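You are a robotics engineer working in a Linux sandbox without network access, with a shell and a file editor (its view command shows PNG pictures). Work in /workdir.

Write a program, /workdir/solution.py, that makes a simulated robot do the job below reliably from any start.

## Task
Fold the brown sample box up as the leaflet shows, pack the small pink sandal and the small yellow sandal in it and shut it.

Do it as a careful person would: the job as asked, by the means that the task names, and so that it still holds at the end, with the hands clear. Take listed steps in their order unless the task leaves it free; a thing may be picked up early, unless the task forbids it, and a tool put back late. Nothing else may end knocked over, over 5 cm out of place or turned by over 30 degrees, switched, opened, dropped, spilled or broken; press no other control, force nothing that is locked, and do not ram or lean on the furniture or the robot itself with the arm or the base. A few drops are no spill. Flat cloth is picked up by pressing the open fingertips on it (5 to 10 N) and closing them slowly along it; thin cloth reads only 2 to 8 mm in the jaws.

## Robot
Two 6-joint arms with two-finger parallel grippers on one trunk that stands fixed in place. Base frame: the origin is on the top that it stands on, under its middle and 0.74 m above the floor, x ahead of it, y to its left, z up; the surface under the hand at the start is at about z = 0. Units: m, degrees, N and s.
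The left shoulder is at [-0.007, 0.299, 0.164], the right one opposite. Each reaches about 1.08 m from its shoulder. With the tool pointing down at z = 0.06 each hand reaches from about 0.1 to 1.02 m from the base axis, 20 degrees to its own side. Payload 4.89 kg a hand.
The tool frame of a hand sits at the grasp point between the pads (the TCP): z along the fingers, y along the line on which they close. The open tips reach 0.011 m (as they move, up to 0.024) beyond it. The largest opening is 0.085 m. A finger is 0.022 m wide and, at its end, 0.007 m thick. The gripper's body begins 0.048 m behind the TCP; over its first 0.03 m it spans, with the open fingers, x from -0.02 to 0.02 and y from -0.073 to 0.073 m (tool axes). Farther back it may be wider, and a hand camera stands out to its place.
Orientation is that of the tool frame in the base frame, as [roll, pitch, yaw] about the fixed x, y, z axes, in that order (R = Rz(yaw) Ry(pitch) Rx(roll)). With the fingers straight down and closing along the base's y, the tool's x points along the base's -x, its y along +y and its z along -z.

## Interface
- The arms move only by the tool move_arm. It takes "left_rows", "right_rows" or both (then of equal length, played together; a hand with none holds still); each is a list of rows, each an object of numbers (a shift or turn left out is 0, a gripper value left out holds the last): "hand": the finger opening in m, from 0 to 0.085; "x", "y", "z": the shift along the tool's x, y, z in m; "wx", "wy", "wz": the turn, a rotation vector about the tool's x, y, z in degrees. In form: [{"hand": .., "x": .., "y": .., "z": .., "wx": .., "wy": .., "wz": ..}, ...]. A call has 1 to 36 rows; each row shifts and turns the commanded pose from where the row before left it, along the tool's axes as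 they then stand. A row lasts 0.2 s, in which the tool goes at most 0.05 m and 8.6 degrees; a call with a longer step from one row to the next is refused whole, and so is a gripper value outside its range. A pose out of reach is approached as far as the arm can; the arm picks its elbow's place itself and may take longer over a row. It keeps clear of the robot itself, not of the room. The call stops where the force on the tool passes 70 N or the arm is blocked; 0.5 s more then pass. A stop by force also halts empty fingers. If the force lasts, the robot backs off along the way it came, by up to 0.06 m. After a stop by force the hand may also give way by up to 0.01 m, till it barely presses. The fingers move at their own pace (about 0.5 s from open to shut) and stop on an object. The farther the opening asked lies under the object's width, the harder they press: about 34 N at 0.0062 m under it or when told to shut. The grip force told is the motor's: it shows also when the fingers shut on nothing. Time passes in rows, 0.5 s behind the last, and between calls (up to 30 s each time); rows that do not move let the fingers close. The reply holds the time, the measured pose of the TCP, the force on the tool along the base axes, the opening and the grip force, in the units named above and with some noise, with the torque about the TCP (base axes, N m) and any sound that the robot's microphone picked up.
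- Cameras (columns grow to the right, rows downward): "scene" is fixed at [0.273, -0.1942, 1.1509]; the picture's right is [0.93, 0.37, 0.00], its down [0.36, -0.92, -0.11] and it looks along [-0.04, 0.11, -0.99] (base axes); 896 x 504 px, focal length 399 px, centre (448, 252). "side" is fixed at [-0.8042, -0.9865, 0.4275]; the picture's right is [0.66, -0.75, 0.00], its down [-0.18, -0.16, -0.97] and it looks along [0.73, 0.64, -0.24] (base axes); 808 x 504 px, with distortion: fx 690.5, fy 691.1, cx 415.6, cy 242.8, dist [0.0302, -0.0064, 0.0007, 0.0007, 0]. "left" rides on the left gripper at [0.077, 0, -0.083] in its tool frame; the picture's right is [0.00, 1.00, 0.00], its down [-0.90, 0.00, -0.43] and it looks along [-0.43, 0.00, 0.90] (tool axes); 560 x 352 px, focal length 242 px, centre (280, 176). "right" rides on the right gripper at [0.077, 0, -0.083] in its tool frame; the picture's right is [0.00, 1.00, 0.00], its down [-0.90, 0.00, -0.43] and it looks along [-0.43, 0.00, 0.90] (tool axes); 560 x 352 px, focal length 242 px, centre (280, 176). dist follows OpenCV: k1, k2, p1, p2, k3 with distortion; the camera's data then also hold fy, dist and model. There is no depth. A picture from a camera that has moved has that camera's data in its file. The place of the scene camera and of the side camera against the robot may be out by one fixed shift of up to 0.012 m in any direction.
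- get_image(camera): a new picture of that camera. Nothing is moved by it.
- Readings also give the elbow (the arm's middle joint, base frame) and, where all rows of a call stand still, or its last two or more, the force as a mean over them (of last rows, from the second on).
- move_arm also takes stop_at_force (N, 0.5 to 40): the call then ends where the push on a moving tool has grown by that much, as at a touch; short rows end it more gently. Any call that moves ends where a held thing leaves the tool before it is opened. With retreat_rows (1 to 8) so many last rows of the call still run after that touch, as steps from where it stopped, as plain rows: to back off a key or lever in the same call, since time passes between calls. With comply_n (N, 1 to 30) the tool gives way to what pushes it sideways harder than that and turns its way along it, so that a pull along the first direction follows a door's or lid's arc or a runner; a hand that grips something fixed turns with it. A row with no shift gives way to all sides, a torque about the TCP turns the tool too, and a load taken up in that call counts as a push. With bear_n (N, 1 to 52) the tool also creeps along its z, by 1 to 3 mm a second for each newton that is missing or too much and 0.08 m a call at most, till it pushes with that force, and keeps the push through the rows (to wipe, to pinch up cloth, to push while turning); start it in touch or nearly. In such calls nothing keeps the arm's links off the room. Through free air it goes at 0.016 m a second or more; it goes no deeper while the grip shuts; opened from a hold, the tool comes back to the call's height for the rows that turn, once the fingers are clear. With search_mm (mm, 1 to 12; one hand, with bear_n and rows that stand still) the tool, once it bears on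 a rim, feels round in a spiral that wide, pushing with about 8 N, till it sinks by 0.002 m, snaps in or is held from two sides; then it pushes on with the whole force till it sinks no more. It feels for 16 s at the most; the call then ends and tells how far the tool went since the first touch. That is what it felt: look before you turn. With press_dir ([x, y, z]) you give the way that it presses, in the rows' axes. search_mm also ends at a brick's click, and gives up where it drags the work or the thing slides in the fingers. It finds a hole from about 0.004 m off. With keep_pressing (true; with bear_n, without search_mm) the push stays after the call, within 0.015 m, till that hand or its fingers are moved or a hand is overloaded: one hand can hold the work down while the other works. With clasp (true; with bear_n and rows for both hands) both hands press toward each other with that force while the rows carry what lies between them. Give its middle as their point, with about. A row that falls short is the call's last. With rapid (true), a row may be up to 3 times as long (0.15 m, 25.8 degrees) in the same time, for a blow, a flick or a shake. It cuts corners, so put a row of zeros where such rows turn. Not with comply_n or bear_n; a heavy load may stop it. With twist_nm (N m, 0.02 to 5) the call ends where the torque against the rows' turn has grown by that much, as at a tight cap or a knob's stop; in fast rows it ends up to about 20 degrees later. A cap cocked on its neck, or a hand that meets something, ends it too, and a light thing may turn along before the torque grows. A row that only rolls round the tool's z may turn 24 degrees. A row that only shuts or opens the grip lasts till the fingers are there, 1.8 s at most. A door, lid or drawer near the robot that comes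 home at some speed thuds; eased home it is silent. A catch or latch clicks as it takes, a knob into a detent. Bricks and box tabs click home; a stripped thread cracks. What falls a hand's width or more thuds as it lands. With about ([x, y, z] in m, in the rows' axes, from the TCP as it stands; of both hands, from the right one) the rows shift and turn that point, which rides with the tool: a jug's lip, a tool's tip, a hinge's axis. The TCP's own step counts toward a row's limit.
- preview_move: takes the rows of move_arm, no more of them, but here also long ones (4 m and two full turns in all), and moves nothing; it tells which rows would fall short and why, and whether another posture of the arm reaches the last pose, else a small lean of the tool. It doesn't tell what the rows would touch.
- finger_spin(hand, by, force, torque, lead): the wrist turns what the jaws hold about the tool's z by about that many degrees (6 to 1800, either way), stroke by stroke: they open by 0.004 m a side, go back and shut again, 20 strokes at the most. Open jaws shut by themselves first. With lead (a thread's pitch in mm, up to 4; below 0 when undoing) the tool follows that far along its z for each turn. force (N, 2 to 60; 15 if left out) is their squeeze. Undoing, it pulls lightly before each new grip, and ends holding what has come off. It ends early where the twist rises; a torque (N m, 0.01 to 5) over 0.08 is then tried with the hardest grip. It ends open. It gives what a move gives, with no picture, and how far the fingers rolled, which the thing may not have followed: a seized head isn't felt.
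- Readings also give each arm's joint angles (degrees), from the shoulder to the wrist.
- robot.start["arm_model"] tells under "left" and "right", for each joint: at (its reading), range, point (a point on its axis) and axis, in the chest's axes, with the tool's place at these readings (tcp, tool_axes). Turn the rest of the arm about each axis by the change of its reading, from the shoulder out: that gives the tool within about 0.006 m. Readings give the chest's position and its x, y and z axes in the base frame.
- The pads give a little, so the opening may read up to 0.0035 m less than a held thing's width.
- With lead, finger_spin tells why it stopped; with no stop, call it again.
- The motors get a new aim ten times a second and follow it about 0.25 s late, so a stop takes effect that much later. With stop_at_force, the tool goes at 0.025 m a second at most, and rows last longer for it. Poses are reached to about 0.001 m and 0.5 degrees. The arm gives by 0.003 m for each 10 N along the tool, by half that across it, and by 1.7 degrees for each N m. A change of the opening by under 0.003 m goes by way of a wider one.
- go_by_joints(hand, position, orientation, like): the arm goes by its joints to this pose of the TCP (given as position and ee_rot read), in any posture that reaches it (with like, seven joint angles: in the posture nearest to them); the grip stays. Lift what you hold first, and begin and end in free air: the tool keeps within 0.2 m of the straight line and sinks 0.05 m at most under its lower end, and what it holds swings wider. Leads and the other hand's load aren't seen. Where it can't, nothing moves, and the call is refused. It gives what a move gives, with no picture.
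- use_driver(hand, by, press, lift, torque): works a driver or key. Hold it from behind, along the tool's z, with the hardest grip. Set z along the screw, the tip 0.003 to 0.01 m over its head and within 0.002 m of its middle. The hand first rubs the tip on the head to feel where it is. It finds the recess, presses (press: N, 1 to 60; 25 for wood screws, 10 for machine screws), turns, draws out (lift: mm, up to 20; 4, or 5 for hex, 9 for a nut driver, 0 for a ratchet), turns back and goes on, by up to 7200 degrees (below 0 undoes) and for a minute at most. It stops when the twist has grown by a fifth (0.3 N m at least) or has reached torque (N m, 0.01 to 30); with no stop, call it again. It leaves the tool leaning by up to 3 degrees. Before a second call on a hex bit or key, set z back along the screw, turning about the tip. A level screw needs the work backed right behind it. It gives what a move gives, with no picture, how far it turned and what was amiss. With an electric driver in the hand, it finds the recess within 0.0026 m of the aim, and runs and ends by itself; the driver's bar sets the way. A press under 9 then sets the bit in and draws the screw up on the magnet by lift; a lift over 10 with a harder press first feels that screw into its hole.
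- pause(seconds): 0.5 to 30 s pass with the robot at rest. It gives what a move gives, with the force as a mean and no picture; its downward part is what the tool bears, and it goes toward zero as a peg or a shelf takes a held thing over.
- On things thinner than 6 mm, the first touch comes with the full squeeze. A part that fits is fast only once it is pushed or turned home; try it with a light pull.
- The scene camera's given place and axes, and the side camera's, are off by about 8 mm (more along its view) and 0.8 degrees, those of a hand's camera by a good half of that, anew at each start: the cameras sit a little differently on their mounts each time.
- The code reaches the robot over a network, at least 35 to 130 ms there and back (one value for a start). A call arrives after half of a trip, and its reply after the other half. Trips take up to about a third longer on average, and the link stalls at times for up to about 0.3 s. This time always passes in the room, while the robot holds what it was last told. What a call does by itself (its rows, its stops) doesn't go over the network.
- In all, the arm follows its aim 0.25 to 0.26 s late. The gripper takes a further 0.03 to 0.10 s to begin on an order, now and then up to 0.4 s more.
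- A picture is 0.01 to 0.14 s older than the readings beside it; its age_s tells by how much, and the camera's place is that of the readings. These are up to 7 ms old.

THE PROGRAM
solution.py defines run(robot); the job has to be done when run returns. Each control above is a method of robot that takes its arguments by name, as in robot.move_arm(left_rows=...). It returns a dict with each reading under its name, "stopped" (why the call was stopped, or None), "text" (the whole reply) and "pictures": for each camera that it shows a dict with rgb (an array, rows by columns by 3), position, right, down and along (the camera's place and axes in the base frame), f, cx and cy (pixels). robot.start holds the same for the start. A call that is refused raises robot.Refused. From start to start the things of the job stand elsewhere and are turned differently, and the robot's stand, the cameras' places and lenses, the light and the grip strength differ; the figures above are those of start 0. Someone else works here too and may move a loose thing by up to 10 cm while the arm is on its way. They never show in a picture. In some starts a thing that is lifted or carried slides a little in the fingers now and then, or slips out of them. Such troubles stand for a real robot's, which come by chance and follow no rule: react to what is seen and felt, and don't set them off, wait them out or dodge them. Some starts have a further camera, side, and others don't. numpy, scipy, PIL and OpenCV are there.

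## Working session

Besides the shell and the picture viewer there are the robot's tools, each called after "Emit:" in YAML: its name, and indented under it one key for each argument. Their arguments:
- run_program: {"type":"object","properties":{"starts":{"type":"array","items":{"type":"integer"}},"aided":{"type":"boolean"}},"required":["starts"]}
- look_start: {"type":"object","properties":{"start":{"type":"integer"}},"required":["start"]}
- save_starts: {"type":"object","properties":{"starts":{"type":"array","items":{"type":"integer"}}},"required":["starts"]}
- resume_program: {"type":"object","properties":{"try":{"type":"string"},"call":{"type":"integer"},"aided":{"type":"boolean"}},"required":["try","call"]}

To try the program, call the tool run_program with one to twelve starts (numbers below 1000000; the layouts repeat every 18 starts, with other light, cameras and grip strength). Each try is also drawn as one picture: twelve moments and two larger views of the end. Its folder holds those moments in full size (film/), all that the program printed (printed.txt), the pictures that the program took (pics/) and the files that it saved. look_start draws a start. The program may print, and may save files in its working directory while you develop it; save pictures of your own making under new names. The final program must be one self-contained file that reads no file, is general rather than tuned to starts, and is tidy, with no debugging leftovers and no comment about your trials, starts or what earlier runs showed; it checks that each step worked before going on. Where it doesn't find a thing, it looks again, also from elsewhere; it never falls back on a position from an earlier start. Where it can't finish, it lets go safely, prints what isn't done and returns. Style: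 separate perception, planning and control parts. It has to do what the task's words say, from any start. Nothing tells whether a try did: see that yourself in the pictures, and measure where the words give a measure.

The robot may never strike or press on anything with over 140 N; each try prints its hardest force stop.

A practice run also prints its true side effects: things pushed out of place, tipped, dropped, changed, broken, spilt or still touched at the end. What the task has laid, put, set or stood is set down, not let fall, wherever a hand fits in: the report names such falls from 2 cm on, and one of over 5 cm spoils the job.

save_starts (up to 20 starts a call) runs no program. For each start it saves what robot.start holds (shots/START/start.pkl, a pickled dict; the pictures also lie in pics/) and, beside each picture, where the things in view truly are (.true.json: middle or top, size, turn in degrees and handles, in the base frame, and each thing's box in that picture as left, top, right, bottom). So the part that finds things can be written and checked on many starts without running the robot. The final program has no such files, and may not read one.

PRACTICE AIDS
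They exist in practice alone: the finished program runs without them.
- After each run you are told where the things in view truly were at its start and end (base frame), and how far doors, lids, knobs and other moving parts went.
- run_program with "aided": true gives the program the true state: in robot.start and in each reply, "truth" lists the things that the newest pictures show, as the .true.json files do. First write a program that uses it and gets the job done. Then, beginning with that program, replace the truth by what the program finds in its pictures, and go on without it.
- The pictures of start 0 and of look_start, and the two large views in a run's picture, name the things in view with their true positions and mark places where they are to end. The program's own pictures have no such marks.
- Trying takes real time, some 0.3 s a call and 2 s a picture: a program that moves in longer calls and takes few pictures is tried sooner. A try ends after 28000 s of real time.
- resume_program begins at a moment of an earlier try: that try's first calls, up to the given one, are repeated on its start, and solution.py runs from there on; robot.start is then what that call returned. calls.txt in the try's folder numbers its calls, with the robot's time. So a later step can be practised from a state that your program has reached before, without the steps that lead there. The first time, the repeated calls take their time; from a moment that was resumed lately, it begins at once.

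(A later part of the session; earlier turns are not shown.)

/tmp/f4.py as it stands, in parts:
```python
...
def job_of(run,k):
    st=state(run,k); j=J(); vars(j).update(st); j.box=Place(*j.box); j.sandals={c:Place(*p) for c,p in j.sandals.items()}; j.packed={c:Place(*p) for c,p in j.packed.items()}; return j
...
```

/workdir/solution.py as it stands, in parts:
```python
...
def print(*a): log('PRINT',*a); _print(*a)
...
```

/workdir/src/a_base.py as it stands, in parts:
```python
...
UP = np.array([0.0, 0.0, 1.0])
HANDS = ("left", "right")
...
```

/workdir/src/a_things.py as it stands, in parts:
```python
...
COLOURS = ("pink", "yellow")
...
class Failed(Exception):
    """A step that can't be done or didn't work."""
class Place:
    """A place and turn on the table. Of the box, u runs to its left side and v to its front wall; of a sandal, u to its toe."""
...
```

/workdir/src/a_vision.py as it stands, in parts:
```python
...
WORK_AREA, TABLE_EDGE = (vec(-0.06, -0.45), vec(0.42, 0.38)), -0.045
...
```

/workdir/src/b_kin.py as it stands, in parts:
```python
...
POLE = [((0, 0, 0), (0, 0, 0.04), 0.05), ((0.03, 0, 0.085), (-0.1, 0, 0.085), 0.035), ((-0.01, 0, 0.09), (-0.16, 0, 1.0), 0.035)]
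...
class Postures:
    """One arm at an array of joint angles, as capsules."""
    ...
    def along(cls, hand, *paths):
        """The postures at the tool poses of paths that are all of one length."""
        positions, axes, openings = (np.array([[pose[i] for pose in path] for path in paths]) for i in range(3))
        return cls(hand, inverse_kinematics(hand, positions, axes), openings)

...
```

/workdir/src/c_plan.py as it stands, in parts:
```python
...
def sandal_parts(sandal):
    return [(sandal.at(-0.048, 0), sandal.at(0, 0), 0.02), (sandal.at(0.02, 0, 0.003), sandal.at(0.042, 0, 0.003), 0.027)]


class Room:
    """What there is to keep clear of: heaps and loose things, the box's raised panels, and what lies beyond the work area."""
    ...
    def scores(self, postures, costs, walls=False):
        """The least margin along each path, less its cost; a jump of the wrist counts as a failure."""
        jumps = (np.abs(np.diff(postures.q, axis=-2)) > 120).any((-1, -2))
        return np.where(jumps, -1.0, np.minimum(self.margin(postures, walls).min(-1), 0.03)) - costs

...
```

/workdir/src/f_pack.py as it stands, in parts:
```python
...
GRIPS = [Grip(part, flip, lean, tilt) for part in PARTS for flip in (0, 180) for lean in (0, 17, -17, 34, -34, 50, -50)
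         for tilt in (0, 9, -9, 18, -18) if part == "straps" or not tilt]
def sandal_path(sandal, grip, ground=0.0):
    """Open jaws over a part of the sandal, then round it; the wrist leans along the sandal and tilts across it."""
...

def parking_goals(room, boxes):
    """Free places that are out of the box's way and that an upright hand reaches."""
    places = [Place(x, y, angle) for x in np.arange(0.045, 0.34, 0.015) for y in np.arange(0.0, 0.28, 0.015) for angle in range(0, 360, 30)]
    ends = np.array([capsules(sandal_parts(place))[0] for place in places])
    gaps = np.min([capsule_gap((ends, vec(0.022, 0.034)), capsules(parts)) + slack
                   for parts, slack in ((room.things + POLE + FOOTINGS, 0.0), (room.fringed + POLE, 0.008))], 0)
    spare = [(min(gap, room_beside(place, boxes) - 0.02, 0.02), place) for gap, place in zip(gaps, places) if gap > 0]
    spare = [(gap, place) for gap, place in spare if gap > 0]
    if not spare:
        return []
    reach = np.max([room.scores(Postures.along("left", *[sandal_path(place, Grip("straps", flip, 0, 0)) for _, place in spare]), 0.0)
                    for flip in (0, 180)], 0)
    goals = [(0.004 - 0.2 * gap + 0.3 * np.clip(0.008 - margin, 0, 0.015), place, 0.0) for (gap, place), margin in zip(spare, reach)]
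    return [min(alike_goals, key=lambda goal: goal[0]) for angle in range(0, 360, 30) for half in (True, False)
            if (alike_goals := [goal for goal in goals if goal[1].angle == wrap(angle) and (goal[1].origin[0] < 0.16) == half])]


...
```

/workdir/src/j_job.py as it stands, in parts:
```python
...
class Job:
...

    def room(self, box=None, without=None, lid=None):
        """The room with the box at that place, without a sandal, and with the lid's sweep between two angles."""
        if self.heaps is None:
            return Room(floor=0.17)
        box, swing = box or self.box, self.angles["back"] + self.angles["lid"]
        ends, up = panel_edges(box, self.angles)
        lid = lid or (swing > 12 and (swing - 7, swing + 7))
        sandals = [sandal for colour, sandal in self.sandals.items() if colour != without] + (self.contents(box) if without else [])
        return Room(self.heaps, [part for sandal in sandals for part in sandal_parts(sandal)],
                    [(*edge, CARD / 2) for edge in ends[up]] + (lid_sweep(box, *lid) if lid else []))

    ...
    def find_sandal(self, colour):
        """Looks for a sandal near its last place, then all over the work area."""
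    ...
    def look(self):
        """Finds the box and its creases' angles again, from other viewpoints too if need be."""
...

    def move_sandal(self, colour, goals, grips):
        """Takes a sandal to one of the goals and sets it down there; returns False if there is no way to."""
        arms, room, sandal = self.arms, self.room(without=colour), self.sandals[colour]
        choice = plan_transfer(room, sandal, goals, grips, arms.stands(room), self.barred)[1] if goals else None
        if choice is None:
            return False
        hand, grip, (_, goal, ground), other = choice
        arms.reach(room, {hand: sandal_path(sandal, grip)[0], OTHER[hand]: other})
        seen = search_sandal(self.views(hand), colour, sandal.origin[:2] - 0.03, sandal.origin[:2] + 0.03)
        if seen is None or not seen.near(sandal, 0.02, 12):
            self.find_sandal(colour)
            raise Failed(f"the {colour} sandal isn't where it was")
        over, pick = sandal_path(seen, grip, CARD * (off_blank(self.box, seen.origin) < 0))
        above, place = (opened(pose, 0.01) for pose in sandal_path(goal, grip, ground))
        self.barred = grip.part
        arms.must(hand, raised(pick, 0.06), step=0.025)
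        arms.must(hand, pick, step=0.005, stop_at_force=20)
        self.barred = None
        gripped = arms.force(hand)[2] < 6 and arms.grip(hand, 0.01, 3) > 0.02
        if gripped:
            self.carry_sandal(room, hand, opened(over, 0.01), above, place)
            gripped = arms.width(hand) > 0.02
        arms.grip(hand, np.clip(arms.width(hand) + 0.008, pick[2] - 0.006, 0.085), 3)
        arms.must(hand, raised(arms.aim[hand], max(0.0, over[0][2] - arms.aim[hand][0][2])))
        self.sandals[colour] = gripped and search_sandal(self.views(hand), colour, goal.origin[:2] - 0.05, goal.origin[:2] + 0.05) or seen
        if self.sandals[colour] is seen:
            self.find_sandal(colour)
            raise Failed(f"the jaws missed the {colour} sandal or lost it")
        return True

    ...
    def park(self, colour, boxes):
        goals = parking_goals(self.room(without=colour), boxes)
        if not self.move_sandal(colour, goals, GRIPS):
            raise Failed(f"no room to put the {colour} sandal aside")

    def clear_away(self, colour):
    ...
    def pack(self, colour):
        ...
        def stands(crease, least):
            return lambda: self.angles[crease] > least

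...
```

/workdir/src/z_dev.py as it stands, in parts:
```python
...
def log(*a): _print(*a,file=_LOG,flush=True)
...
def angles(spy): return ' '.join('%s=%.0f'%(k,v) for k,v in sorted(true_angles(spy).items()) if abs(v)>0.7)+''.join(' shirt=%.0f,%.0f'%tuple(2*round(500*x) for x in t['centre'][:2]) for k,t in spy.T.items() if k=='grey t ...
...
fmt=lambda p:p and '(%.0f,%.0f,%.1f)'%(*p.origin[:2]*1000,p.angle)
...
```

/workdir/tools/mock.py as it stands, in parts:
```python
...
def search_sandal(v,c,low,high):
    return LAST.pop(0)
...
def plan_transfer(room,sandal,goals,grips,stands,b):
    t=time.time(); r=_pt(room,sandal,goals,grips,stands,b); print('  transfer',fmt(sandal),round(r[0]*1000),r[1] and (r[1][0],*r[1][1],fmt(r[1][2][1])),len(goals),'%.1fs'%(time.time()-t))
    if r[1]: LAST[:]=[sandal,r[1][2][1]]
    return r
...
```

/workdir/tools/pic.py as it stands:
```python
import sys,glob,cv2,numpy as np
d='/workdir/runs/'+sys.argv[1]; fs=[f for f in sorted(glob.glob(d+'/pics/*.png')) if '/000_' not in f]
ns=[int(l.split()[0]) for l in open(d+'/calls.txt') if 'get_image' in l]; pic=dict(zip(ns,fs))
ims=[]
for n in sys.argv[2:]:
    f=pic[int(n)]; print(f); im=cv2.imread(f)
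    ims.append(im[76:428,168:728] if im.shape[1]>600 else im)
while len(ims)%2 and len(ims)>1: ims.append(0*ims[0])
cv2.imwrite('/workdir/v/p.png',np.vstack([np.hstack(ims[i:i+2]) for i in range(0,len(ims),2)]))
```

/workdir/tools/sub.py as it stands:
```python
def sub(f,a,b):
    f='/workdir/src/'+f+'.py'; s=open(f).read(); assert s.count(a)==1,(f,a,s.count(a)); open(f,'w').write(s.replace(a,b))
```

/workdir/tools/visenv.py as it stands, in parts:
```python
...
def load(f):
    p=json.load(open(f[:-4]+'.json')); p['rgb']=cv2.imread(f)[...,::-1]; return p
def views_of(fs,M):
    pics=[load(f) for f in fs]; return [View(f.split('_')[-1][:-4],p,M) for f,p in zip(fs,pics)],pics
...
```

View /workdir/v/a.png

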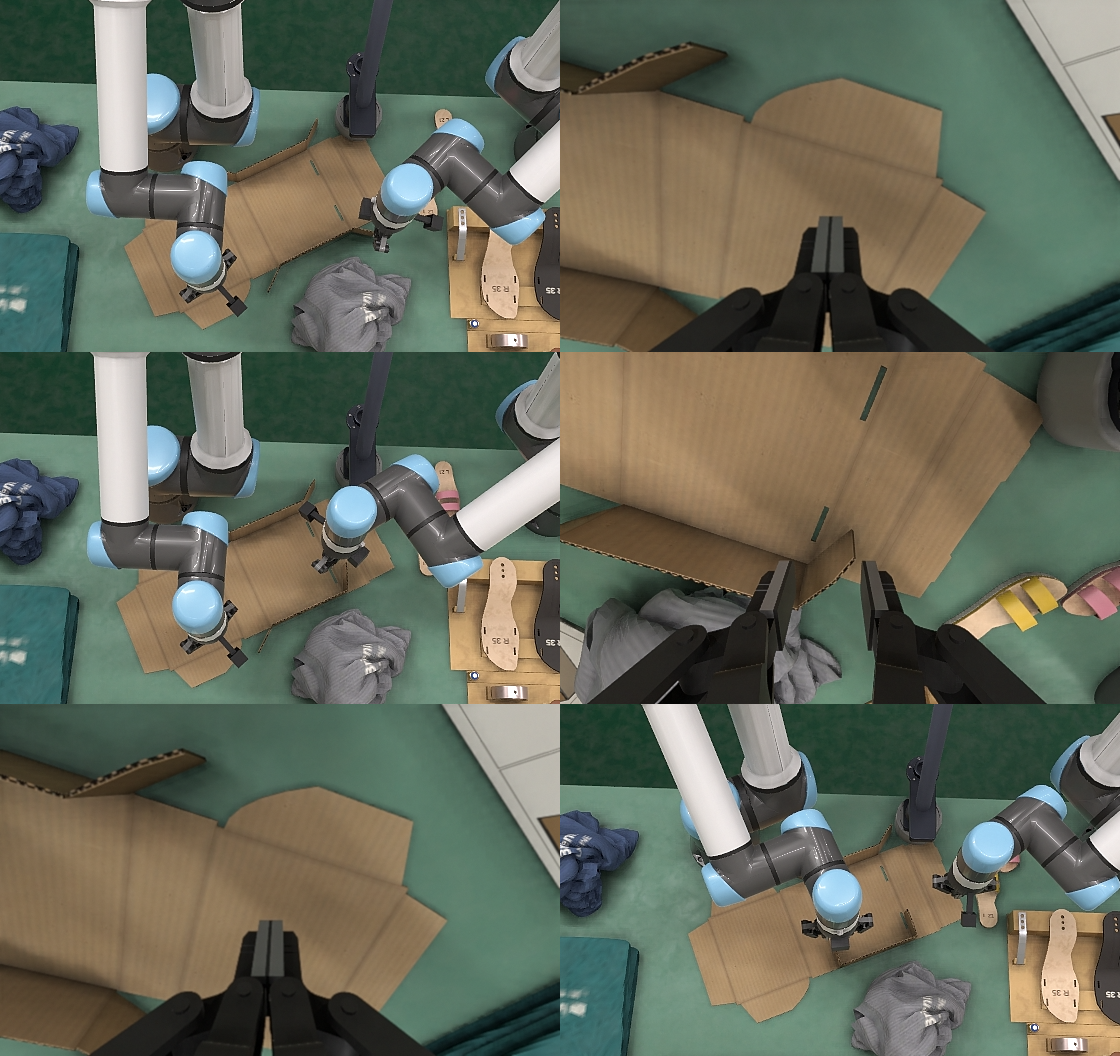

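View /workdir/v/p.png

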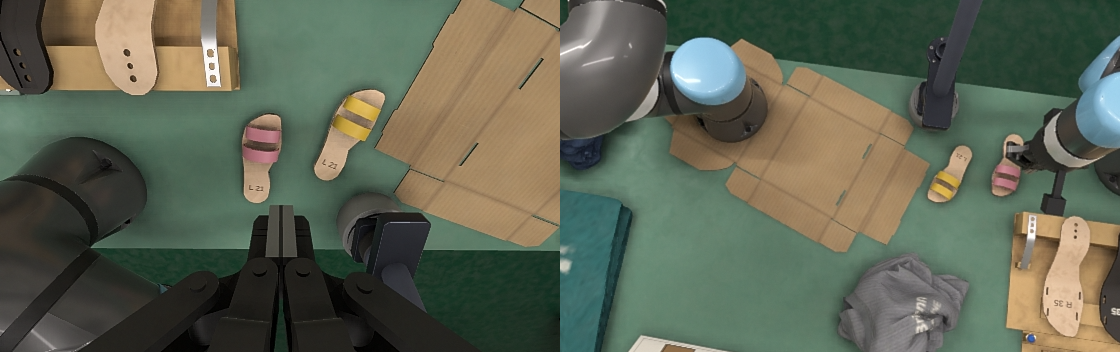

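```bash
cd /workdir; cat > exp/probe_solo.py <<'E'
def run(robot):
    s=robot.start
    print(' | '.join(l for l in s['text'].split('\n') if not any(k in l for k in ('joint','elbow','chest','moment'))))
    r=robot.get_image(camera='scene')
    print([(t['name'][-14:],t['centre'],t.get('yaw'),t.get('now')) for t in r.get('truth',[]) if t['name']=='brown sample box' or 'sandal' in t['name'] and 'small' in t['name'] or ' ear' in t['name']])
E
cp exp/probe_solo.py solution.py; sed -n 94,103p runs/089_start58/calls.txt | tr '\n' ';'; grep -A17 "STEP turn an ear in #88" runs/090_start58/log.txt | cut -c1-150
```

```text
94 171.7 s move_arm;95 172.9 s move_arm;96 173.8 s move_arm;97 175.0 s move_arm;98 176.6 s move_arm;99 184.3 s move_arm;100 185.3 s move_arm;101 187.6 s move_arm;102 190.2 s move_arm;103 191.7 s move_arm;STEP turn an ear in #88 t152 15:09:24 (203,-136,28.6) [-0.5 0.3 37.2]
pair 0.03 ('left', 0, 681) 0.5s
pair 0.03 ('left', 0, 681) 0.4s
 #89 reach r 32 [  79 -222  106] F [-1  1  0] w0.0 [ 0 -1] 0   
 #90 reach l 16 [135 122 117] F [-1 -1  0] w34.7 [ 0 -1] 0   
FIT #93 t165 (203,-135,28.8) [0.7 0.3 0.2] 334 14 [0.3 0.4 0.1]  ls=86/85 lfe=-38/-39 lbe=-38/-39 rs=86/86 rfe=-37/-39 rbe=-39/-39 0.2s
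 #94 pin r 2 [  80 -222   32] F [0 0 0] w0.0 [-1  0] 0   
 #95 pin r 3 [  81 -222   26] F [-3 -3 13] w0.0 [-1  0] 0   
 #96 pin r 2 [  81 -222   26] F [-7  0 32] w0.0 [-1  0] 0   
 #97 twist_ear l 2 [134 125  58] F [0 0 0] w34.7 [-1  0] 0   
 #98 pinch l 4 [134 125  59] F [ 0 -3  1] w3.3 [-1  0] 0 1 bw=-4 fw=1 lfe=-37 lid=3 ls=88 
 #99 twist_ear l 36 [87 33 60] F [-4 14 10] w4.0 [2 0] -1  lfe=161 ls=89 
 #100 twist_ear l 2 [87 33 60] F [-3 12  7] w4.4 [2 0] -1   
 #101 twist_ear l 9 [53 65 59] F [ 4 -1  0] w3.2 [2 0] -1  lfe=110 ls=91 
 #102 twist_ear l 5 [ 54  64 119] F [0 0 0] w34.7 [2 0] -1  lfe=88 ls=85 
 #103 unpin r 4 [  80 -220  106] F [-1  1  1] w0.0 [1 1] -1   
FIT #106 t186 (205,-134,28.5) [1.0 -0.4 0.1] 354 1 [0.3 0.4 0.1]  ls=86/85 lfe=90/88 lbe=-38/-39 rs=86/86 rfe=-38/-39 rbe=-39/-39 0.8s
STEP turn an ear in #106 t186 15:09:46 (205,-134,28.5) [1.0 -0.4 0.1]
```

Emit:
resume_program:
  try: "089_start58"
  call: 98
  aided: true

```text
start 58: the program ran to its end; ended at 177 s after 1 calls; force stops 0; side effects: sample box lid is still touched; sample box left front ear is still touched; picture: runs/091_start58/film.png
truly, at the start (base frame, m): brown sample box middle [0.184, -0.26, 0.002], turned 173.0 degrees; small pink sandal middle [0.038, 0.195, 0.015], turned 5.0 degrees; brown sample box inside top [0.184, -0.262, 0.003], turned 173.0 degrees; small yellow sandal middle [0.106, 0.099, 0.015], turned -174.0 degrees; folded teal t-shirt middle [0.467, -0.724, 0.029], turned -89.0 degrees; folded teal t-shirt middle [0.484, -0.719, 0.009], turned -91.0 degrees; grey t-shirt middle [0.43, -0.019, 0.047]; brown sample box left front ear middle [0.327, -0.165, 0.002], turned to -0.0 degrees (shut 90.0, open 0.0); brown sample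 box left lid wing middle [0.274, -0.503, 0.002], turned to 0.0 degrees (shut 90.0, open 0.0); brown sample box inner wall middle [0.206, -0.082, 0.002], turned to -0.0 degrees (shut 90.0, open 0.0); brown sample box wall top middle [0.202, -0.113, 0.002], turned to -0.0 degrees (shut 90.0, open 0.0); brown sample box front wall middle [0.198, -0.146, 0.002], turned to -0.0 degrees (shut 90.0, open 0.0); brown sample box left back ear middle [0.299, -0.388, 0.002], turned to 0.0 degrees (shut 90.0, open 0.0); brown sample box left side middle [0.313, -0.277, 0.002], turned to 0.0 degrees (shut 90.0, open 0.0); box leaflet middle [0.626, -0.286, 0.133], turned -88.0 degrees; bent shank middle [0.258, 0.212, 0.035], turned 0.0 degrees
truly, at the end (base frame, m): brown sample box middle [0.202, -0.136, 0.003], turned -151.0 degrees; small pink sandal middle [0.038, 0.195, 0.015], turned 5.0 degrees; brown sample box inside top [0.203, -0.137, 0.005], turned -151.0 degrees; small yellow sandal middle [0.163, 0.151, 0.015], turned -180.0 degrees; brown sample box left front ear middle [0.257, 0.016, 0.03], turned to -37.5 degrees (shut 90.0, open 0.0); brown sample box left lid wing middle [0.417, -0.281, 0.002], turned to 0.3 degrees (shut 90.0, open 0.0); brown sample box lid middle [0.31, -0.335, 0.001], turned to 3.1 degrees (shut 90.0, open 0.0); brown sample box left back ear middle [0.359, -0.171, 0.033], turned to -38.7 degrees (shut 90.0, open 0.0); brown sample box left side middle [0.292, -0.087, 0.032], turned to 88.0 degrees (shut 90.0, open 0.0); brown sample box back wall middle [0.258, -0.238, 0.003], turned to -4.1 degrees (shut 90.0, open 0.0); brown sample box lid flap middle [0.361, -0.428, 0.002], turned to 0.1 degrees (shut 90.0, open 0.0); brown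 sample box front wall middle [0.147, -0.034, 0.002], turned to 1.1 degrees (shut 90.0, open 0.0); brown sample box wall top middle [0.132, -0.006, 0.002], turned to 0.0 degrees (shut 90.0, open 0.0); brown sample box inner wall middle [0.116, 0.022, 0.002], turned to 0.0 degrees (shut 90.0, open 0.0); bent shank middle [0.258, 0.212, 0.035], turned 0.0 degrees; grey t-shirt middle [0.43, -0.019, 0.047]
truly, parts that move: brown sample box left front ear turns from 90 (shut) to 0 (open) degrees: -0 at the start, -78.9 to -0 on the way, -37.5 at the end; brown sample box left lid wing turns from 90 (shut) to 0 (open) degrees: 0 at the start, 0 to 0.3 on the way, 0.3 at the end; brown sample box inner wall turns from 90 (shut) to 0 (open) degrees: -0 at the start, -0 to -0 on the way, 0 at the end; brown sample box wall top turns from 90 (shut) to 0 (open) degrees: -0 at the start, -0 to -0 on the way, 0 at the end; brown sample box front wall turns from 90 (shut) to 0 (open) degrees: -0 at the start, -0 to 1.1 on the way, 1.1 at the end; brown sample box left back ear turns from 90 (shut) to 0 (open) degrees: 0 at the start, -78.8 to 0 on the way, -38.7 at the end; brown sample box left side turns from 90 (shut) to 0 (open) degrees: 0 at the start, 0 to 161.8 on the way, 88 at the end; brown sample box back wall turns from 90 (shut) to 0 (open) degrees: -0 at the start, -4.1 to 0.3 on the way, -4.1 at the end
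time: 176.6 | left_position: [0.2611, 0.0383, 0.0597] | left_ee_rot: [-179.8, -0.2, 80.6] | left_contact_force: [2.6, -1.4, -0.1] | left_mean force: [1.72, -1.34, 0.71] | left_gripper_width: 0.0035 | left_gripper_force: 20.8 | right_position: [0.3802, -0.2916, 0.0263] | right_ee_rot: [179.4, 0.0, 45.0] | right_contact_force: [-4.9, -5.7, 29.5] | right_mean force: [-5.04, -5.44, 28.87] | right_gripper_width: 0.0 | right_gripper_force: 16.0
[('own sample box', [0.202, -0.136, 0.003], -151.0, None), ('ll pink sandal', [0.038, 0.195, 0.015], 5.0, None), (' yellow sandal', [0.163, 0.151, 0.015], -180.0, None), ('left front ear', [0.257, 0.016, 0.03], None, -37.5), (' left back ear', [0.359, -0.171, 0.033], None, -38.7)]
```

Emit:
resume_program:
  try: "089_start55"
  call: 27
  aided: true

```text
start 55: the program ran to its end; ended at 56 s after 1 calls; force stops 0; side effects: yellow sample is still touched; picture: runs/092_start55/film.png
truly, at the start (base frame, m): brown sample box middle [0.108, -0.205, 0.002], turned 173.0 degrees; small pink sandal middle [0.107, 0.219, 0.015], turned 37.0 degrees; brown sample box inside top [0.108, -0.207, 0.003], turned 173.0 degrees; small yellow sandal middle [0.143, 0.078, 0.015], turned -32.0 degrees; grey t-shirt middle [0.43, 0.031, 0.047]; box leaflet middle [0.63, -0.261, 0.133], turned -90.0 degrees; folded teal t-shirt middle [0.467, -0.674, 0.029], turned -89.0 degrees; brown sample box left front ear middle [0.251, -0.109, 0.002], turned to -0.0 degrees (shut 90.0, open 0.0); folded teal t-shirt middle [0.484, -0.669, 0.009], turned -91.0 degrees; brown sample box left lid wing middle [0.2, -0.448, 0.002], turned to 0.0 degrees (shut 90.0, open 0.0); brown sample box left back ear middle [0.225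, -0.333, 0.002], turned to 0.0 degrees (shut 90.0, open 0.0); brown sample box left side middle [0.238, -0.221, 0.002], turned to 0.0 degrees (shut 90.0, open 0.0); brown sample box inner wall middle [0.129, -0.027, 0.002], turned to -0.0 degrees (shut 90.0, open 0.0); brown sample box lid middle [0.082, -0.43, 0.002], turned to 0.0 degrees (shut 90.0, open 0.0); brown sample box wall top middle [0.126, -0.058, 0.002], turned to -0.0 degrees (shut 90.0, open 0.0); brown sample box front wall middle [0.122, -0.09, 0.002], turned to -0.0 degrees (shut 90.0, open 0.0)
truly, at the end (base frame, m): brown sample box middle [0.108, -0.205, 0.002], turned 173.0 degrees; brown sample box inside top [0.108, -0.207, 0.003], turned 173.0 degrees; small yellow sandal middle [0.087, 0.083, 0.015], turned -34.0 degrees; brown sample box inner wall middle [0.129, -0.027, 0.002], turned to -0.0 degrees (shut 90.0, open 0.0); brown sample box wall top middle [0.126, -0.058, 0.002], turned to -0.0 degrees (shut 90.0, open 0.0); brown sample box front wall middle [0.122, -0.09, 0.002], turned to -0.0 degrees (shut 90.0, open 0.0); brown sample box left front ear middle [0.251, -0.109, 0.002], turned to -0.0 degrees (shut 90.0, open 0.0); bent shank middle [0.257, 0.262, 0.035], turned 0.0 degrees; brown sample box right front ear middle [-0.008, -0.078, 0.002], turned to -0.0 degrees (shut 90.0, open 0.0); grey t-shirt middle [0.43, 0.031, 0.047]; brown sample box left side middle [0.238, -0.221, 0.002], turned to 0.0 degrees (shut 90.0, open 0.0); brown sample box right side middle [-0.021, -0.19, 0.002], turned to 0.0 degrees (shut 90.0, open 0.0); brown sample box back wall middle [0.095, -0.32, 0.002], turned to -0.0 degrees (shut 90.0, open 0.0); brown sample box left back ear middle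 [0.225, -0.333, 0.002], turned to 0.0 degrees (shut 90.0, open 0.0); brown sample box right back ear middle [-0.034, -0.302, 0.002], turned to 0.0 degrees (shut 90.0, open 0.0); brown sample box right lid wing middle [-0.037, -0.42, 0.002], turned to 0.0 degrees (shut 90.0, open 0.0)
truly, parts that move: brown sample box left front ear turns from 90 (shut) to 0 (open) degrees: -0 at the start, -0 to -0 on the way, -0 at the end; brown sample box left lid wing turns from 90 (shut) to 0 (open) degrees: 0 at the start, 0 to 0 on the way, 0 at the end; brown sample box left back ear turns from 90 (shut) to 0 (open) degrees: 0 at the start, 0 to 0 on the way, 0 at the end; brown sample box left side turns from 90 (shut) to 0 (open) degrees: 0 at the start, 0 to 0 on the way, 0 at the end; brown sample box inner wall turns from 90 (shut) to 0 (open) degrees: -0 at the start, -0 to -0 on the way, -0 at the end; brown sample box lid turns from 90 (shut) to 0 (open) degrees: 0 at the start, 0 to 0 on the way, 0 at the end; brown sample box wall top turns from 90 (shut) to 0 (open) degrees: -0 at the start, -0 to -0 on the way, -0 at the end; brown sample box front wall turns from 90 (shut) to 0 (open) degrees: -0 at the start, -0 to -0 on the way, -0 at the end
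time: 55.6 | left_position: [0.1593, 0.0659, 0.0265] | left_ee_rot: [-179.7, 0.3, 148.5] | left_contact_force: [-1.8, 0.7, 5.6] | left_gripper_width: 0.0659 | left_gripper_force: 1.5 | right_position: [-0.236, -0.6229, 0.3488] | right_ee_rot: [179.8, -0.3, 35.2] | right_contact_force: [1.0, -0.1, 0.6] | right_gripper_width: 0.0001 | right_gripper_force: 34.6
[('own sample box', [0.108, -0.205, 0.002], 173.0, None), (' yellow sandal', [0.087, 0.083, 0.015], -34.0, None), ('left front ear', [0.251, -0.109, 0.002], None, -0.0), ('ight front ear', [-0.008, -0.078, 0.002], None, -0.0), (' left back ear', [0.225, -0.333, 0.002], None, 0.0), ('right back ear', [-0.034, -0.302, 0.002], None, 0.0)]
```

```bash
cd /workdir; for r in 089_start58 090_start58; do awk '$1>=93 && $1<=103 {printf "%s:%.1f ", $1, $2-t} {t=$2} END{print ""}' runs/$r/calls.txt; done;  awk '$1>=104 && $1<=164 && $4=="move_arm" {printf "%s:%.1f ", $1, $2-t} {t=$2} END{print ""}' runs/089_start58/calls.txt; awk '$1>=104 && $1<=145 && $4=="move_arm" {printf "%s:%.1f ", $1, $2-t} {t=$2} END{print ""}' runs/090_start58/calls.txt; grep -h -E "twist_ear|unpin" runs/090_start58/log.txt | sed -n 8,24p | cut -c1-130
```

```text
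93:0.1 94:1.3 95:1.2 96:0.9 97:1.2 98:1.6 99:7.7 100:1.0 101:2.3 102:2.6 103:1.5 
93:0.0 94:1.3 95:1.2 96:0.9 97:1.0 98:1.5 99:7.8 100:0.9 101:2.4 102:1.7 103:1.4 
107:4.3 108:7.6 112:1.4 113:2.1 114:1.2 115:1.9 116:8.3 117:5.3 121:1.4 122:1.2 123:0.7 124:1.0 125:1.5 126:4.6 127:2.3 128:1.8 129:1.3 133:9.5 134:1.6 135:1.9 139:1.3 140:1.1 141:0.8 142:0.9 143:1.0 144:7.7 145:4.8 146:2.3 147:1.8 148:1.3 152:5.2 156:1.5 157:2.1 158:1.0 159:2.5 160:2.3 164:1.2 
107:9.3 108:1.5 109:6.8 113:1.3 114:1.1 115:0.8 116:0.9 117:1.6 118:7.7 119:4.8 120:2.3 121:2.2 122:1.4 126:6.3 130:1.3 131:1.1 132:0.8 133:0.9 134:1.6 135:7.7 136:1.0 137:2.3 138:1.8 139:1.3 143:5.3 
 #103 unpin r 4 [  80 -220  106] F [-1  1  1] w0.0 [1 1] -1   
 #116 twist_ear r 2 [ 132 -125   58] F [0 1 0] w35.2 [-1  0] 0   
 #118 twist_ear r 36 [ 87 -35  61] F [ -6 -14   6] w4.5 [ 1 -1] 1  lbe=160 
 #119 twist_ear r 21 [ 88 -35  61] F [ -3 -14   5] w4.5 [ 2 -2] 1   
 #120 twist_ear r 9 [ 53 -65  61] F [ 3 -4  0] w3.2 [ 0 -1] 0  lbe=111 ls=90 
 #121 twist_ear r 5 [ 51 -66 118] F [-1  0  0] w34.9 [ 0 -1] 0  lbe=94 ls=86 
 #122 unpin l 4 [ 81 191 106] F [ 1  1 -1] w0.0 [ 1 -1] 0   
 #133 twist_ear r 2 [-136  120   59] F [0 1 0] w34.9 [0 0] 0   
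 #135 twist_ear r 36 [-89  36  57] F [-1 -1  4] w8.1 [-29 -13] -5  lbe=93 rfe=139 rs=93 
 #136 twist_ear r 2 [-89  36  57] F [-3 -1  4] w8.1 [-29 -13] -5   
 #137 twist_ear r 9 [-60  64  56] F [-14  -8   6] w4.5 [-17 -14] -3 2 bw=-3 fw=2 rfe=99 rs=92 
 #138 twist_ear r 5 [-71  71 114] F [0 0 0] w34.8 [-17 -14] -3  rfe=76 rs=85 
 #139 unpin l 4 [ 81 188 105] F [0 0 0] w0.0 [-17 -15] -2   
 #159 twist_ear l 2 [-133 -119   59] F [0 1 0] w34.8 [-1 -1] 0   
 #161 twist_ear l 36 [-83 -37  62] F [ 10 -17   4] w6.2 [5 2] -1 1 bw=-1 rbe=158 rs=86 
 #162 twist_ear l 21 [-83 -37  62] F [  8 -16   4] w6.6 [4 2] -1 1  
 #163 twist_ear l 9 [-53 -62  59] F [-1 -4  6] w3.2 [8 2] -1  rbe=112 rs=91 
```

Emit:
resume_program:
  try: "089_start58"
  call: 102
  aided: true

```text
start 58: the program ran to its end; ended at 190 s after 1 calls; force stops 0; side effects: sample box lid is still touched; picture: runs/093_start58/film.png
truly, at the start (base frame, m): brown sample box middle [0.184, -0.26, 0.002], turned 173.0 degrees; small pink sandal middle [0.038, 0.195, 0.015], turned 5.0 degrees; brown sample box inside top [0.184, -0.262, 0.003], turned 173.0 degrees; small yellow sandal middle [0.106, 0.099, 0.015], turned -174.0 degrees; folded teal t-shirt middle [0.467, -0.724, 0.029], turned -89.0 degrees; folded teal t-shirt middle [0.484, -0.719, 0.009], turned -91.0 degrees; grey t-shirt middle [0.43, -0.019, 0.047]; brown sample box left front ear middle [0.327, -0.165, 0.002], turned to -0.0 degrees (shut 90.0, open 0.0); brown sample box left lid wing middle [0.274, -0.503, 0.002], turned to 0.0 degrees (shut 90.0, open 0.0); brown sample box inner wall middle [0.206, -0.082, 0.002], turned to -0.0 degrees (shut 90.0, open 0.0); brown sample box wall top middle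 [0.202, -0.113, 0.002], turned to -0.0 degrees (shut 90.0, open 0.0); brown sample box front wall middle [0.198, -0.146, 0.002], turned to -0.0 degrees (shut 90.0, open 0.0); brown sample box left back ear middle [0.299, -0.388, 0.002], turned to 0.0 degrees (shut 90.0, open 0.0); brown sample box left side middle [0.313, -0.277, 0.002], turned to 0.0 degrees (shut 90.0, open 0.0); box leaflet middle [0.626, -0.286, 0.133], turned -88.0 degrees; bent shank middle [0.258, 0.212, 0.035], turned 0.0 degrees
truly, at the end (base frame, m): brown sample box middle [0.223, -0.148, 0.002], turned -153.0 degrees; small pink sandal middle [0.038, 0.195, 0.015], turned 5.0 degrees; brown sample box inside top [0.223, -0.15, 0.004], turned -153.0 degrees; small yellow sandal middle [0.163, 0.151, 0.015], turned -180.0 degrees; brown sample box left lid wing middle [0.433, -0.3, 0.002], turned to 0.4 degrees (shut 90.0, open 0.0); brown sample box lid middle [0.324, -0.35, 0.001], turned to 1.0 degrees (shut 90.0, open 0.0); brown sample box left front ear middle [0.248, -0.028, 0.032], turned to 65.1 degrees (shut 90.0, open 0.0); brown sample box left back ear middle [0.379, -0.188, 0.03], turned to -38.7 degrees (shut 90.0, open 0.0); brown sample box back wall middle [0.275, -0.252, 0.002], turned to -1.3 degrees (shut 90.0, open 0.0); brown sample box front wall middle [0.171, -0.045, 0.002], turned to 0.4 degrees (shut 90.0, open 0.0); brown sample box left side middle [0.315, -0.102, 0.031], turned to 86.1 degrees (shut 90.0, open 0.0); brown sample box wall top middle [0.156, -0.016, 0.002], turned to 0.4 degrees (shut 90.0, open 0.0); brown sample box inner wall middle [0.142, 0.013, 0.002], turned to 0.3 degrees (shut 90.0, open 0.0); brown sample box lid flap middle [0.372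, -0.445, 0.002], turned to 0.1 degrees (shut 90.0, open 0.0); brown sample box right front ear middle [0.066, -0.108, 0.029], turned to -39.5 degrees (shut 90.0, open 0.0); brown sample box right side middle [0.13, -0.194, 0.031], turned to 86.0 degrees (shut 90.0, open 0.0)
truly, parts that move: brown sample box left front ear turns from 90 (shut) to 0 (open) degrees: -0 at the start, -37.5 to 121.3 on the way, 65.1 at the end; brown sample box left lid wing turns from 90 (shut) to 0 (open) degrees: 0 at the start, 0 to 0.4 on the way, 0.4 at the end; brown sample box inner wall turns from 90 (shut) to 0 (open) degrees: -0 at the start, -0 to 0.3 on the way, 0.3 at the end; brown sample box wall top turns from 90 (shut) to 0 (open) degrees: -0 at the start, -0 to 0.4 on the way, 0.4 at the end; brown sample box front wall turns from 90 (shut) to 0 (open) degrees: -0 at the start, -0 to 1.1 on the way, 0.4 at the end; brown sample box left back ear turns from 90 (shut) to 0 (open) degrees: 0 at the start, -38.7 to 0 on the way, -38.7 at the end; brown sample box left side turns from 90 (shut) to 0 (open) degrees: 0 at the start, 0 to 91.9 on the way, 86.1 at the end; brown sample box lid turns from 90 (shut) to 0 (open) degrees: 3.1 at the start, 1 to 3.1 on the way, 1 at the end
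time: 190.2 | left_position: [0.2195, -0.054, 0.1204] | left_ee_rot: [-179.9, 0.1, -131.6] | left_contact_force: [0.6, 0.3, -1.0] | left_gripper_width: 0.035 | left_gripper_force: 0.1 | right_position: [0.3813, -0.2908, 0.0262] | right_ee_rot: [179.4, -0.3, 45.1] | right_contact_force: [-2.0, -0.6, 28.9] | right_gripper_width: 0.0003 | right_gripper_force: 16.1
[('own sample box', [0.223, -0.148, 0.002], -153.0, None), ('ll pink sandal', [0.038, 0.195, 0.015], 5.0, None), (' yellow sandal', [0.163, 0.151, 0.015], -180.0, None), ('left front ear', [0.248, -0.028, 0.032], None, 65.1), (' left back ear', [0.379, -0.188, 0.03], None, -38.7), ('ight front ear', [0.066, -0.108, 0.029], None, -39.5)]
```

```bash
cd /workdir; for r in runs/08[4-7]* runs/090*; do python3 - $r <<'E'
import sys,re
L=open(sys.argv[1]+'/log.txt').read().split('\n'); out=[]
for i,l in enumerate(L):
    m=re.search(r'twist_ear . 36 \[.*?\] F \[(.*?)\] w(\S+) \[(.*?)\] (\S+)',l)
    if m: out.append('F%s w%s [%s %s]'%(','.join(m[1].split()),m[2],','.join(m[3].split()),m[4]))
if len(out)>2: print(sys.argv[1][5:],' | '.join(out))
E
done 2>/dev/null
```

```text
086_start18 F-3,-3,7 w3.9 [2,0 -1] | F-6,-17,8 w4.0 [1,-2 1] | F-1,3,4 w3.5 [-5,-3 -2] | F6,-13,4 w4.7 [-1,-1 1]
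086_start31 F-5,8,11 w4.3 [0,-1 0] | F-5,-17,5 w4.5 [3,-1 1] | F5,0,8 w3.6 [-2,-1 -1] | F4,-5,3 w4.2 [-1,0 1]
086_start32 F-7,8,10 w4.3 [1,-1 0] | F-8,-17,8 w3.7 [1,-2 0] | F3,5,4 w3.6 [-2,-1 -1] | F7,-12,3 w5.0 [0,0 0]
086_start33 F-8,9,10 w4.0 [1,-1 0] | F-6,-20,8 w3.8 [2,-2 0] | F10,-13,11 w4.1 [-1,-2 0] | F8,-15,5 w5.3 [3,1 0]
086_start34 F-6,0,7 w4.4 [1,-1 0] | F-4,-19,10 w4.5 [1,-2 0] | F2,4,6 w4.0 [0,-1 0] | F6,-10,4 w4.8 [0,-1 0]
086_start35 F-7,3,8 w4.3 [0,-1 0] | F-4,-18,8 w4.4 [1,-2 0] | F3,2,4 w4.8 [-2,-2 0] | F8,-13,4 w5.1 [0,-1 0]
086_start37 F-6,6,8 w3.8 [0,0 0] | F-9,-15,12 w4.5 [1,0 1] | F4,8,4 w4.1 [0,-1 -1] | F3,-3,3 w4.5 [-2,-1 0]
087_start39 F-5,0,6 w4.0 [1,-2 -1] | F-7,-11,8 w3.8 [1,-1 1] | F6,6,4 w4.1 [0,-1 -1] | F8,-12,5 w5.3 [0,0 0]
087_start40 F-6,4,8 w4.1 [1,-2 0] | F-9,-16,12 w4.5 [1,-1 -1] | F6,1,6 w4.5 [-1,-3 0] | F4,-4,5 w4.3 [-4,-2 1]
087_start41 F-8,-8,4 w8.7 [30,-19 -7] | F-7,-9,7 w3.8 [1,-1 1] | F6,5,2 w4.4 [-1,-2 0] | F7,-15,3 w4.7 [1,-1 0]
087_start42 F-6,3,6 w4.0 [0,-1 0] | F-7,-20,9 w4.5 [1,-2 0] | F2,3,2 w3.5 [-3,-1 -1] | F7,-14,1 w4.8 [1,-2 0]
087_start45 F-4,10,11 w4.1 [-1,-1 0] | F-8,-17,8 w4.2 [2,-1 0] | F4,7,2 w3.7 [-1,0 -1] | F7,-2,10 w3.8 [0,1 0]
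087_start47 F-6,8,9 w3.7 [1,-1 0] | F-7,-23,13 w4.0 [1,-2 0] | F2,2,3 w3.8 [-3,-4 -1] | F4,-7,3 w4.1 [-3,-2 1]
087_start48 F-6,7,12 w4.5 [1,-1 -1] | F-4,-17,6 w4.6 [2,-1 1] | F4,0,7 w4.2 [-2,-1 0] | F8,-14,4 w5.2 [0,-1 0]
087_start49 F-7,9,10 w4.1 [1,-1 1] | F-6,-21,10 w4.3 [2,-1 0] | F2,4,3 w3.5 [-2,-3 -1] | F6,-10,4 w4.5 [0,0 0]
090_start55 F-9,5,7 w4.2 [2,-2 0] | F-6,-13,8 w3.8 [1,-1 0] | F7,9,2 w3.7 [-2,-1 0] | F8,-14,6 w4.8 [1,0 0]
090_start56 F-5,6,9 w4.2 [0,-2 0] | F-8,-16,10 w4.1 [1,-1 0] | F4,0,7 w3.6 [-3,-1 -1] | F6,-11,2 w4.6 [0,-1 0]
090_start58 F-4,14,10 w4.0 [2,0 -1] | F-6,-14,6 w4.5 [1,-1 1] | F-1,-1,4 w8.1 [-29,-13 -5] | F10,-17,4 w6.2 [5,2 -1]
```

```bash
cd /workdir; kill -- -$(cat /tmp/bash_jobs.1000/70a454e065da/pid); sed -i '/^if __name__/,$d' tools/jobof.py; sed -i "1d; /import types/d" tools/mc.py; time timeout 400 python3 tools/mc.py 11 park pack
```

```text
park 220 failed 5 moves Counter({1: 191, 2: 14, 0: 10}) max t 1.4
  087_start45 4 ('pink', '(74,157,-173)') ('yellow', '(210,26,-10)') t the yellow sandal aside 1
  090_start57 0 ('pink', '(104,169,-8)') ('yellow', '(139,54,-23)') t the yellow sandal aside 1
  090_start57 1 ('pink', '(104,169,-8)') ('yellow', '(103,89,-17)') t the yellow sandal aside 1
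  090_start57 3 ('pink', '(104,169,-8)') ('yellow', '(230,42,-17)') t the yellow sandal aside 1
  090_start57 5 ('pink', '(104,169,-8)') ('yellow', '(146,93,-13)') t the yellow sandal aside 1
pack 187 failed 1 moves Counter({2: 175, 3: 11}) max t 0.9
  090_start55 6 ('yellow', '(254,165,-150)') ('pink', '(86,306,27)') put the pink sandal aside 1
real	1m13.151s
user	2m19.081s
sys	0m5.215s
```

```bash
cd /workdir; cat > /tmp/f5.py <<'E'
exec(open('/workdir/tools/mc.py').read())
run='090_start56'
j=job_of(run,step_index(run,'pack the pink')); j.__class__=MJ; j.arms=A(); j.arms.aim=j.aim; j.trace=[]
j.sandals={'pink':Place(.156,.255,98),'yellow':Place(.045,.134,-150)}
room=j.room(without='pink')
print([(np.round(h[0][:2]*1000),round(h[2]*1000)) for h in j.heaps if h[0][1]>-0.1])
goals=parking_goals(room,[j.box]); print([(round(g[0],4),fmt(g[1])) for g in goals])
for name,rm in (('full',room),('noheaps',Room((),room.things[len(j.heaps):],room.walls))):
  for hand in HANDS:
    m=rm.scores(Postures.along(hand,*[sandal_path(j.sandals['pink'],g) for g in GRIPS]),0.0,True); print(name,hand,[(tuple(GRIPS[i]),round(1000*m[i])) for i in np.argsort(-m)[:5]])
try: j.pack('pink'); print(j.trace)
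except Failed as e: print(e)
d='/workdir/runs/089_start56'; fs=[f for f in sorted(glob.glob(d+'/pics/*.png')) if '/000_' not in f]
V,_=views_of(fs[-3:],j.mounts); print(fs[-3:],[fmt(search_sandal(V,c,*WORK_AREA)) for c in COLOURS])
E
python3 /tmp/f5.py; python3 tools/pic.py 089_start56 326 327 368 369
```

```text
[(array([370., 370.]), 166), (array([330., 320.]), 135), (array([440., -20.]), 93), (array([460., 300.]), 85), (array([420.,  20.]), 73), (array([490., -10.]), 67), (array([260., 250.]), 65), (array([380., -20.]), 59), (array([390.,  60.]), 45), (array([540., 370.]), 27), (array([560., 370.]), 25), (array([580., 370.]), 25), (array([600., 370.]), 25), (array([620., 370.]), 25), (array([560., -20.]), 17)]
[(np.float64(0.0045), '(45,240,0)'), (np.float64(0.0033), '(180,135,0)'), (np.float64(0.0036), '(135,135,30)'), (np.float64(0.0053), '(60,240,60)'), (np.float64(0.0064), '(135,255,90)'), (np.float64(0.0045), '(120,225,120)'), (np.float64(0.0042), '(165,150,120)'), (np.float64(0.0045), '(45,255,150)'), (np.float64(0.0032), '(180,150,150)'), (np.float64(0.0045), '(45,225,-180)'), (np.float64(0.0025), '(225,135,-180)'), (np.float64(0.0045), '(45,225,-150)'), (np.float64(0.0032), '(315,120,-150)'), (np.float64(0.0051), '(45,240,-120)'), (np.float64(0.0047), '(150,195,-90)'), (np.float64(0.0036), '(150,180,-60)'), (np.float64(0.0023), '(165,165,-60)'), (np.float64(0.0037), '(135,180,-30)'), (np.float64(0.0027), '(255,120,-30)')]
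full left [(('heel', 0, -50, 0), 3), (('straps', 0, -34, -18), 0), (('straps', 180, -34, -18), 0), (('heel', 0, -34, 0), -4), (('heel', 180, -34, 0), -4)]
full right [(('straps', 0, 0, -18), 7), (('straps', 180, 0, -18), 7), (('straps', 180, -17, -18), 5), (('straps', 0, -17, -18), 5), (('straps', 0, 0, -9), 0)]
noheaps left [(('straps', 0, -34, 9), 30), (('straps', 0, -34, 18), 30), (('straps', 0, -50, 18), 30), (('heel', 0, -34, 0), 30), (('heel', 180, -17, 0), 30)]
noheaps right [(('straps', 0, 0, 18), 30), (('straps', 0, -17, 18), 30), (('straps', 0, -17, 0), 30), (('straps', 0, -17, -18), 30), (('straps', 0, -17, -9), 30)]
["p l('straps', 180, -34, -18)>(180,150,150) "]
['/workdir/runs/089_start56/pics/401_scene.png', '/workdir/runs/089_start56/pics/402_left.png', '/workdir/runs/089_start56/pics/403_right.png'] ['(140,251,112)', None]
/workdir/runs/089_start56/pics/359_scene.png
/workdir/runs/089_start56/pics/360_left.png
/workdir/runs/089_start56/pics/401_scene.png
/workdir/runs/089_start56/pics/402_left.png
```

View /workdir/v/p.png

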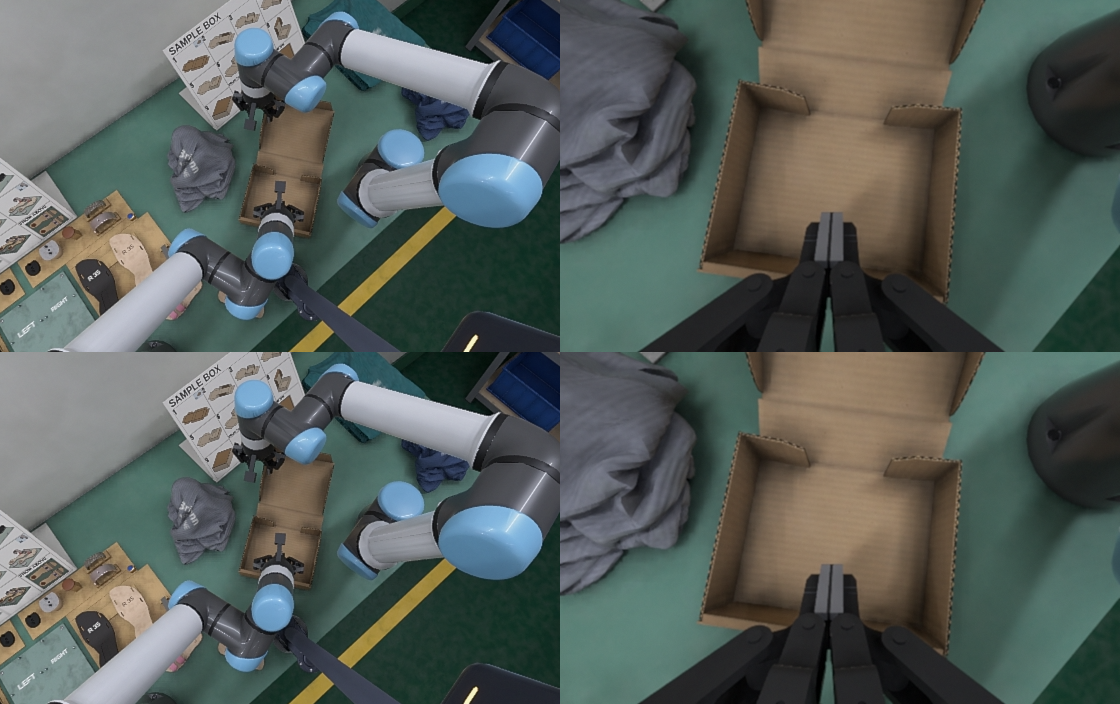

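```bash
cd /workdir; cat > /tmp/e.py <<'E'
exec(open('/workdir/tools/sub.py').read())
sub('j_job','''    def room(self, box=None, without=None, lid=None):
        """The room with the box at that place, without a sandal, and with the lid's sweep between two angles."""''','''    def room(self, box=None, without=None, lid=None, sunk=0.0):
        """The room with the box at that place, without a sandal, with the lid's sweep between two angles, and with lower heaps."""''')
sub('j_job','''        return Room(self.heaps, [part for sandal in sandals for part in sandal_parts(sandal)],
''','''        return Room([(foot - sunk * UP, top - sunk * UP, radius) for foot, top, radius in self.heaps],
                    [part for sandal in sandals for part in sandal_parts(sandal)],
''')
sub('j_job','''    def move_sandal(self, colour, goals, grips):''','''    def move_sandal(self, colour, goals, grips, sunk=0.0):''')
sub('j_job','''self.arms, self.room(without=colour), self.sandals[colour]''','''self.arms, self.room(without=colour, sunk=sunk), self.sandals[colour]''')
sub('j_job','''        goals = parking_goals(self.room(without=colour), boxes)
        if not self.move_sandal(colour, goals, GRIPS):
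            raise Failed(f"no room to put the {colour} sandal aside")
''','''        """Puts a sandal on a free place. Where that is tight, it looks closely and leaves the heaps less room."""
        for sunk in (0.0, 0.02, 0.04):
            if self.move_sandal(colour, parking_goals(self.room(without=colour), boxes, 0.008 + 0.4 * sunk), GRIPS, sunk):
                return
            self.find_sandal(colour)
        raise Failed(f"no room to put the {colour} sandal aside")
''')
sub('f_pack','''def parking_goals(room, boxes):
    """Free places that are out of the box's way and that an upright hand reaches."""''','''def parking_goals(room, boxes, overlap):
    """Free places that are out of the box's way and that an upright hand reaches; they may overlap the heaps' fringe that much."""''')
sub('f_pack','(room.fringed + POLE, 0.008))','(room.fringed + POLE, overlap))')
sub('f_pack','for y in np.arange(0.0, 0.28, 0.015)','for y in np.arange(0.05, 0.28, 0.01)')
E
python3 /tmp/e.py; python3 - <<'E'
s=open('/workdir/tools/mc.py').read()
a=s.index("        ch=s.plan_sandal"); b=s.index("        s.trace.append")
s=s[:a]+"        room=s.room(without=colour,sunk=sum(a)); ch=plan_transfer(room,s.sandals[colour],goals,grips,s.arms.stands(room))[1] if goals else None\n        if ch is None: return False\n"+s[b:]
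s=s.replace("    def look(s): pass","    def look(s): pass\n    def find_sandal(s,c): pass")
open('/workdir/tools/mc.py','w').write(s)
E
time timeout 550 python3 tools/mc.py 31 park pack; python3 - <<'E'
import pickle
for ph in('park','pack'):
  for r in pickle.load(open(f'/tmp/mc_{ph}.pkl','rb')):
    if any('0.02,' in t or '0.04,' in t or 'heel' in t for t in r[5]): print(ph,r[0],r[2],*r[4].values(),[t for t in r[5] if '0.02,' in t or '0.04,' in t or 'heel' in t])
E
```

```text
park 620 failed 0 moves Counter({1: 548, 2: 43, 0: 29}) max t 2.3
pack 527 failed 6 moves Counter({2: 493, 3: 28}) max t 3.1
  086_start18 24 ('pink', '(94,318,27)') ('yellow', '(45,135,-120)') put the pink sandal aside 1
  086_start37 24 ('pink', '(122,292,28)') ('yellow', '(211,164,-62)') put the pink sandal aside 1
  087_start40 28 ('yellow', '(164,148,-178)') ('pink', '(51,282,8)') put the pink sandal aside 1
  090_start55 6 ('yellow', '(254,165,-150)') ('pink', '(86,306,27)') put the pink sandal aside 1
  090_start55 18 ('yellow', '(254,165,-150)') ('pink', '(87,292,25)') put the pink sandal aside 1
  090_start55 23 ('yellow', '(157,181,-156)') ('pink', '(108,218,37)') put the pink sandal aside 1
pack 086_start18 2 (88,304,34) (45,135,-120) ["p l('heel', 0, -34, 0)>(165,150,120) (0.0,)"]
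pack 086_start18 10 (32,302,21) (45,135,-120) ["p l('heel', 180, -34, 0)>(150,140,0) (0.0,)"]
pack 086_start18 30 (39,293,33) (45,135,-120) ["p l('heel', 0, -34, 0)>(165,150,120) (0.0,)"]
pack 086_start32 12 (148,151,2) (43,264,84) ["p l('heel', 180, -17, 0)>(220,-112,-53) "]
pack 086_start33 26 (12,94,-39) (228,136,178) ["p l('heel', 180, 0, 0)>(218,-113,-54) "]
pack 086_start37 20 (55,296,30) (211,164,-62) ["p l('heel', 180, -34, 0)>(45,140,150) (0.0,)"]
pack 086_start37 28 (109,292,41) (211,164,-62) ["p l('heel', 180, -34, 0)>(45,140,150) (0.0,)"]
pack 087_start39 3 (104,169,-8) (326,99,-1) ["y r('heel', 180, 0, 0)>(220,-112,128) "]
pack 087_start42 9 (72,210,-63) (12,76,178) ["y r('heel', 0, -17, 0)>(167,-152,-53) "]
pack 087_start42 17 (72,210,-63) (42,84,-171) ["y r('heel', 180, 0, 0)>(167,-152,127) "]
pack 090_start55 12 (254,165,-150) (107,296,39) ["p l('heel', 180, -34, 0)>(45,140,150) (0.0,)"]
pack 090_start56 25 (132,195,98) (16,92,-162) ["y l('heel', 180, 0, 0)>(220,-109,-52) "]
pack 090_start56 28 (162,222,97) (46,135,-150) ["p l('heel', 0, -17, 0)>(168,-150,-52) "]
real	5m11.282s
user	9m48.438s
sys	0m25.412s
```

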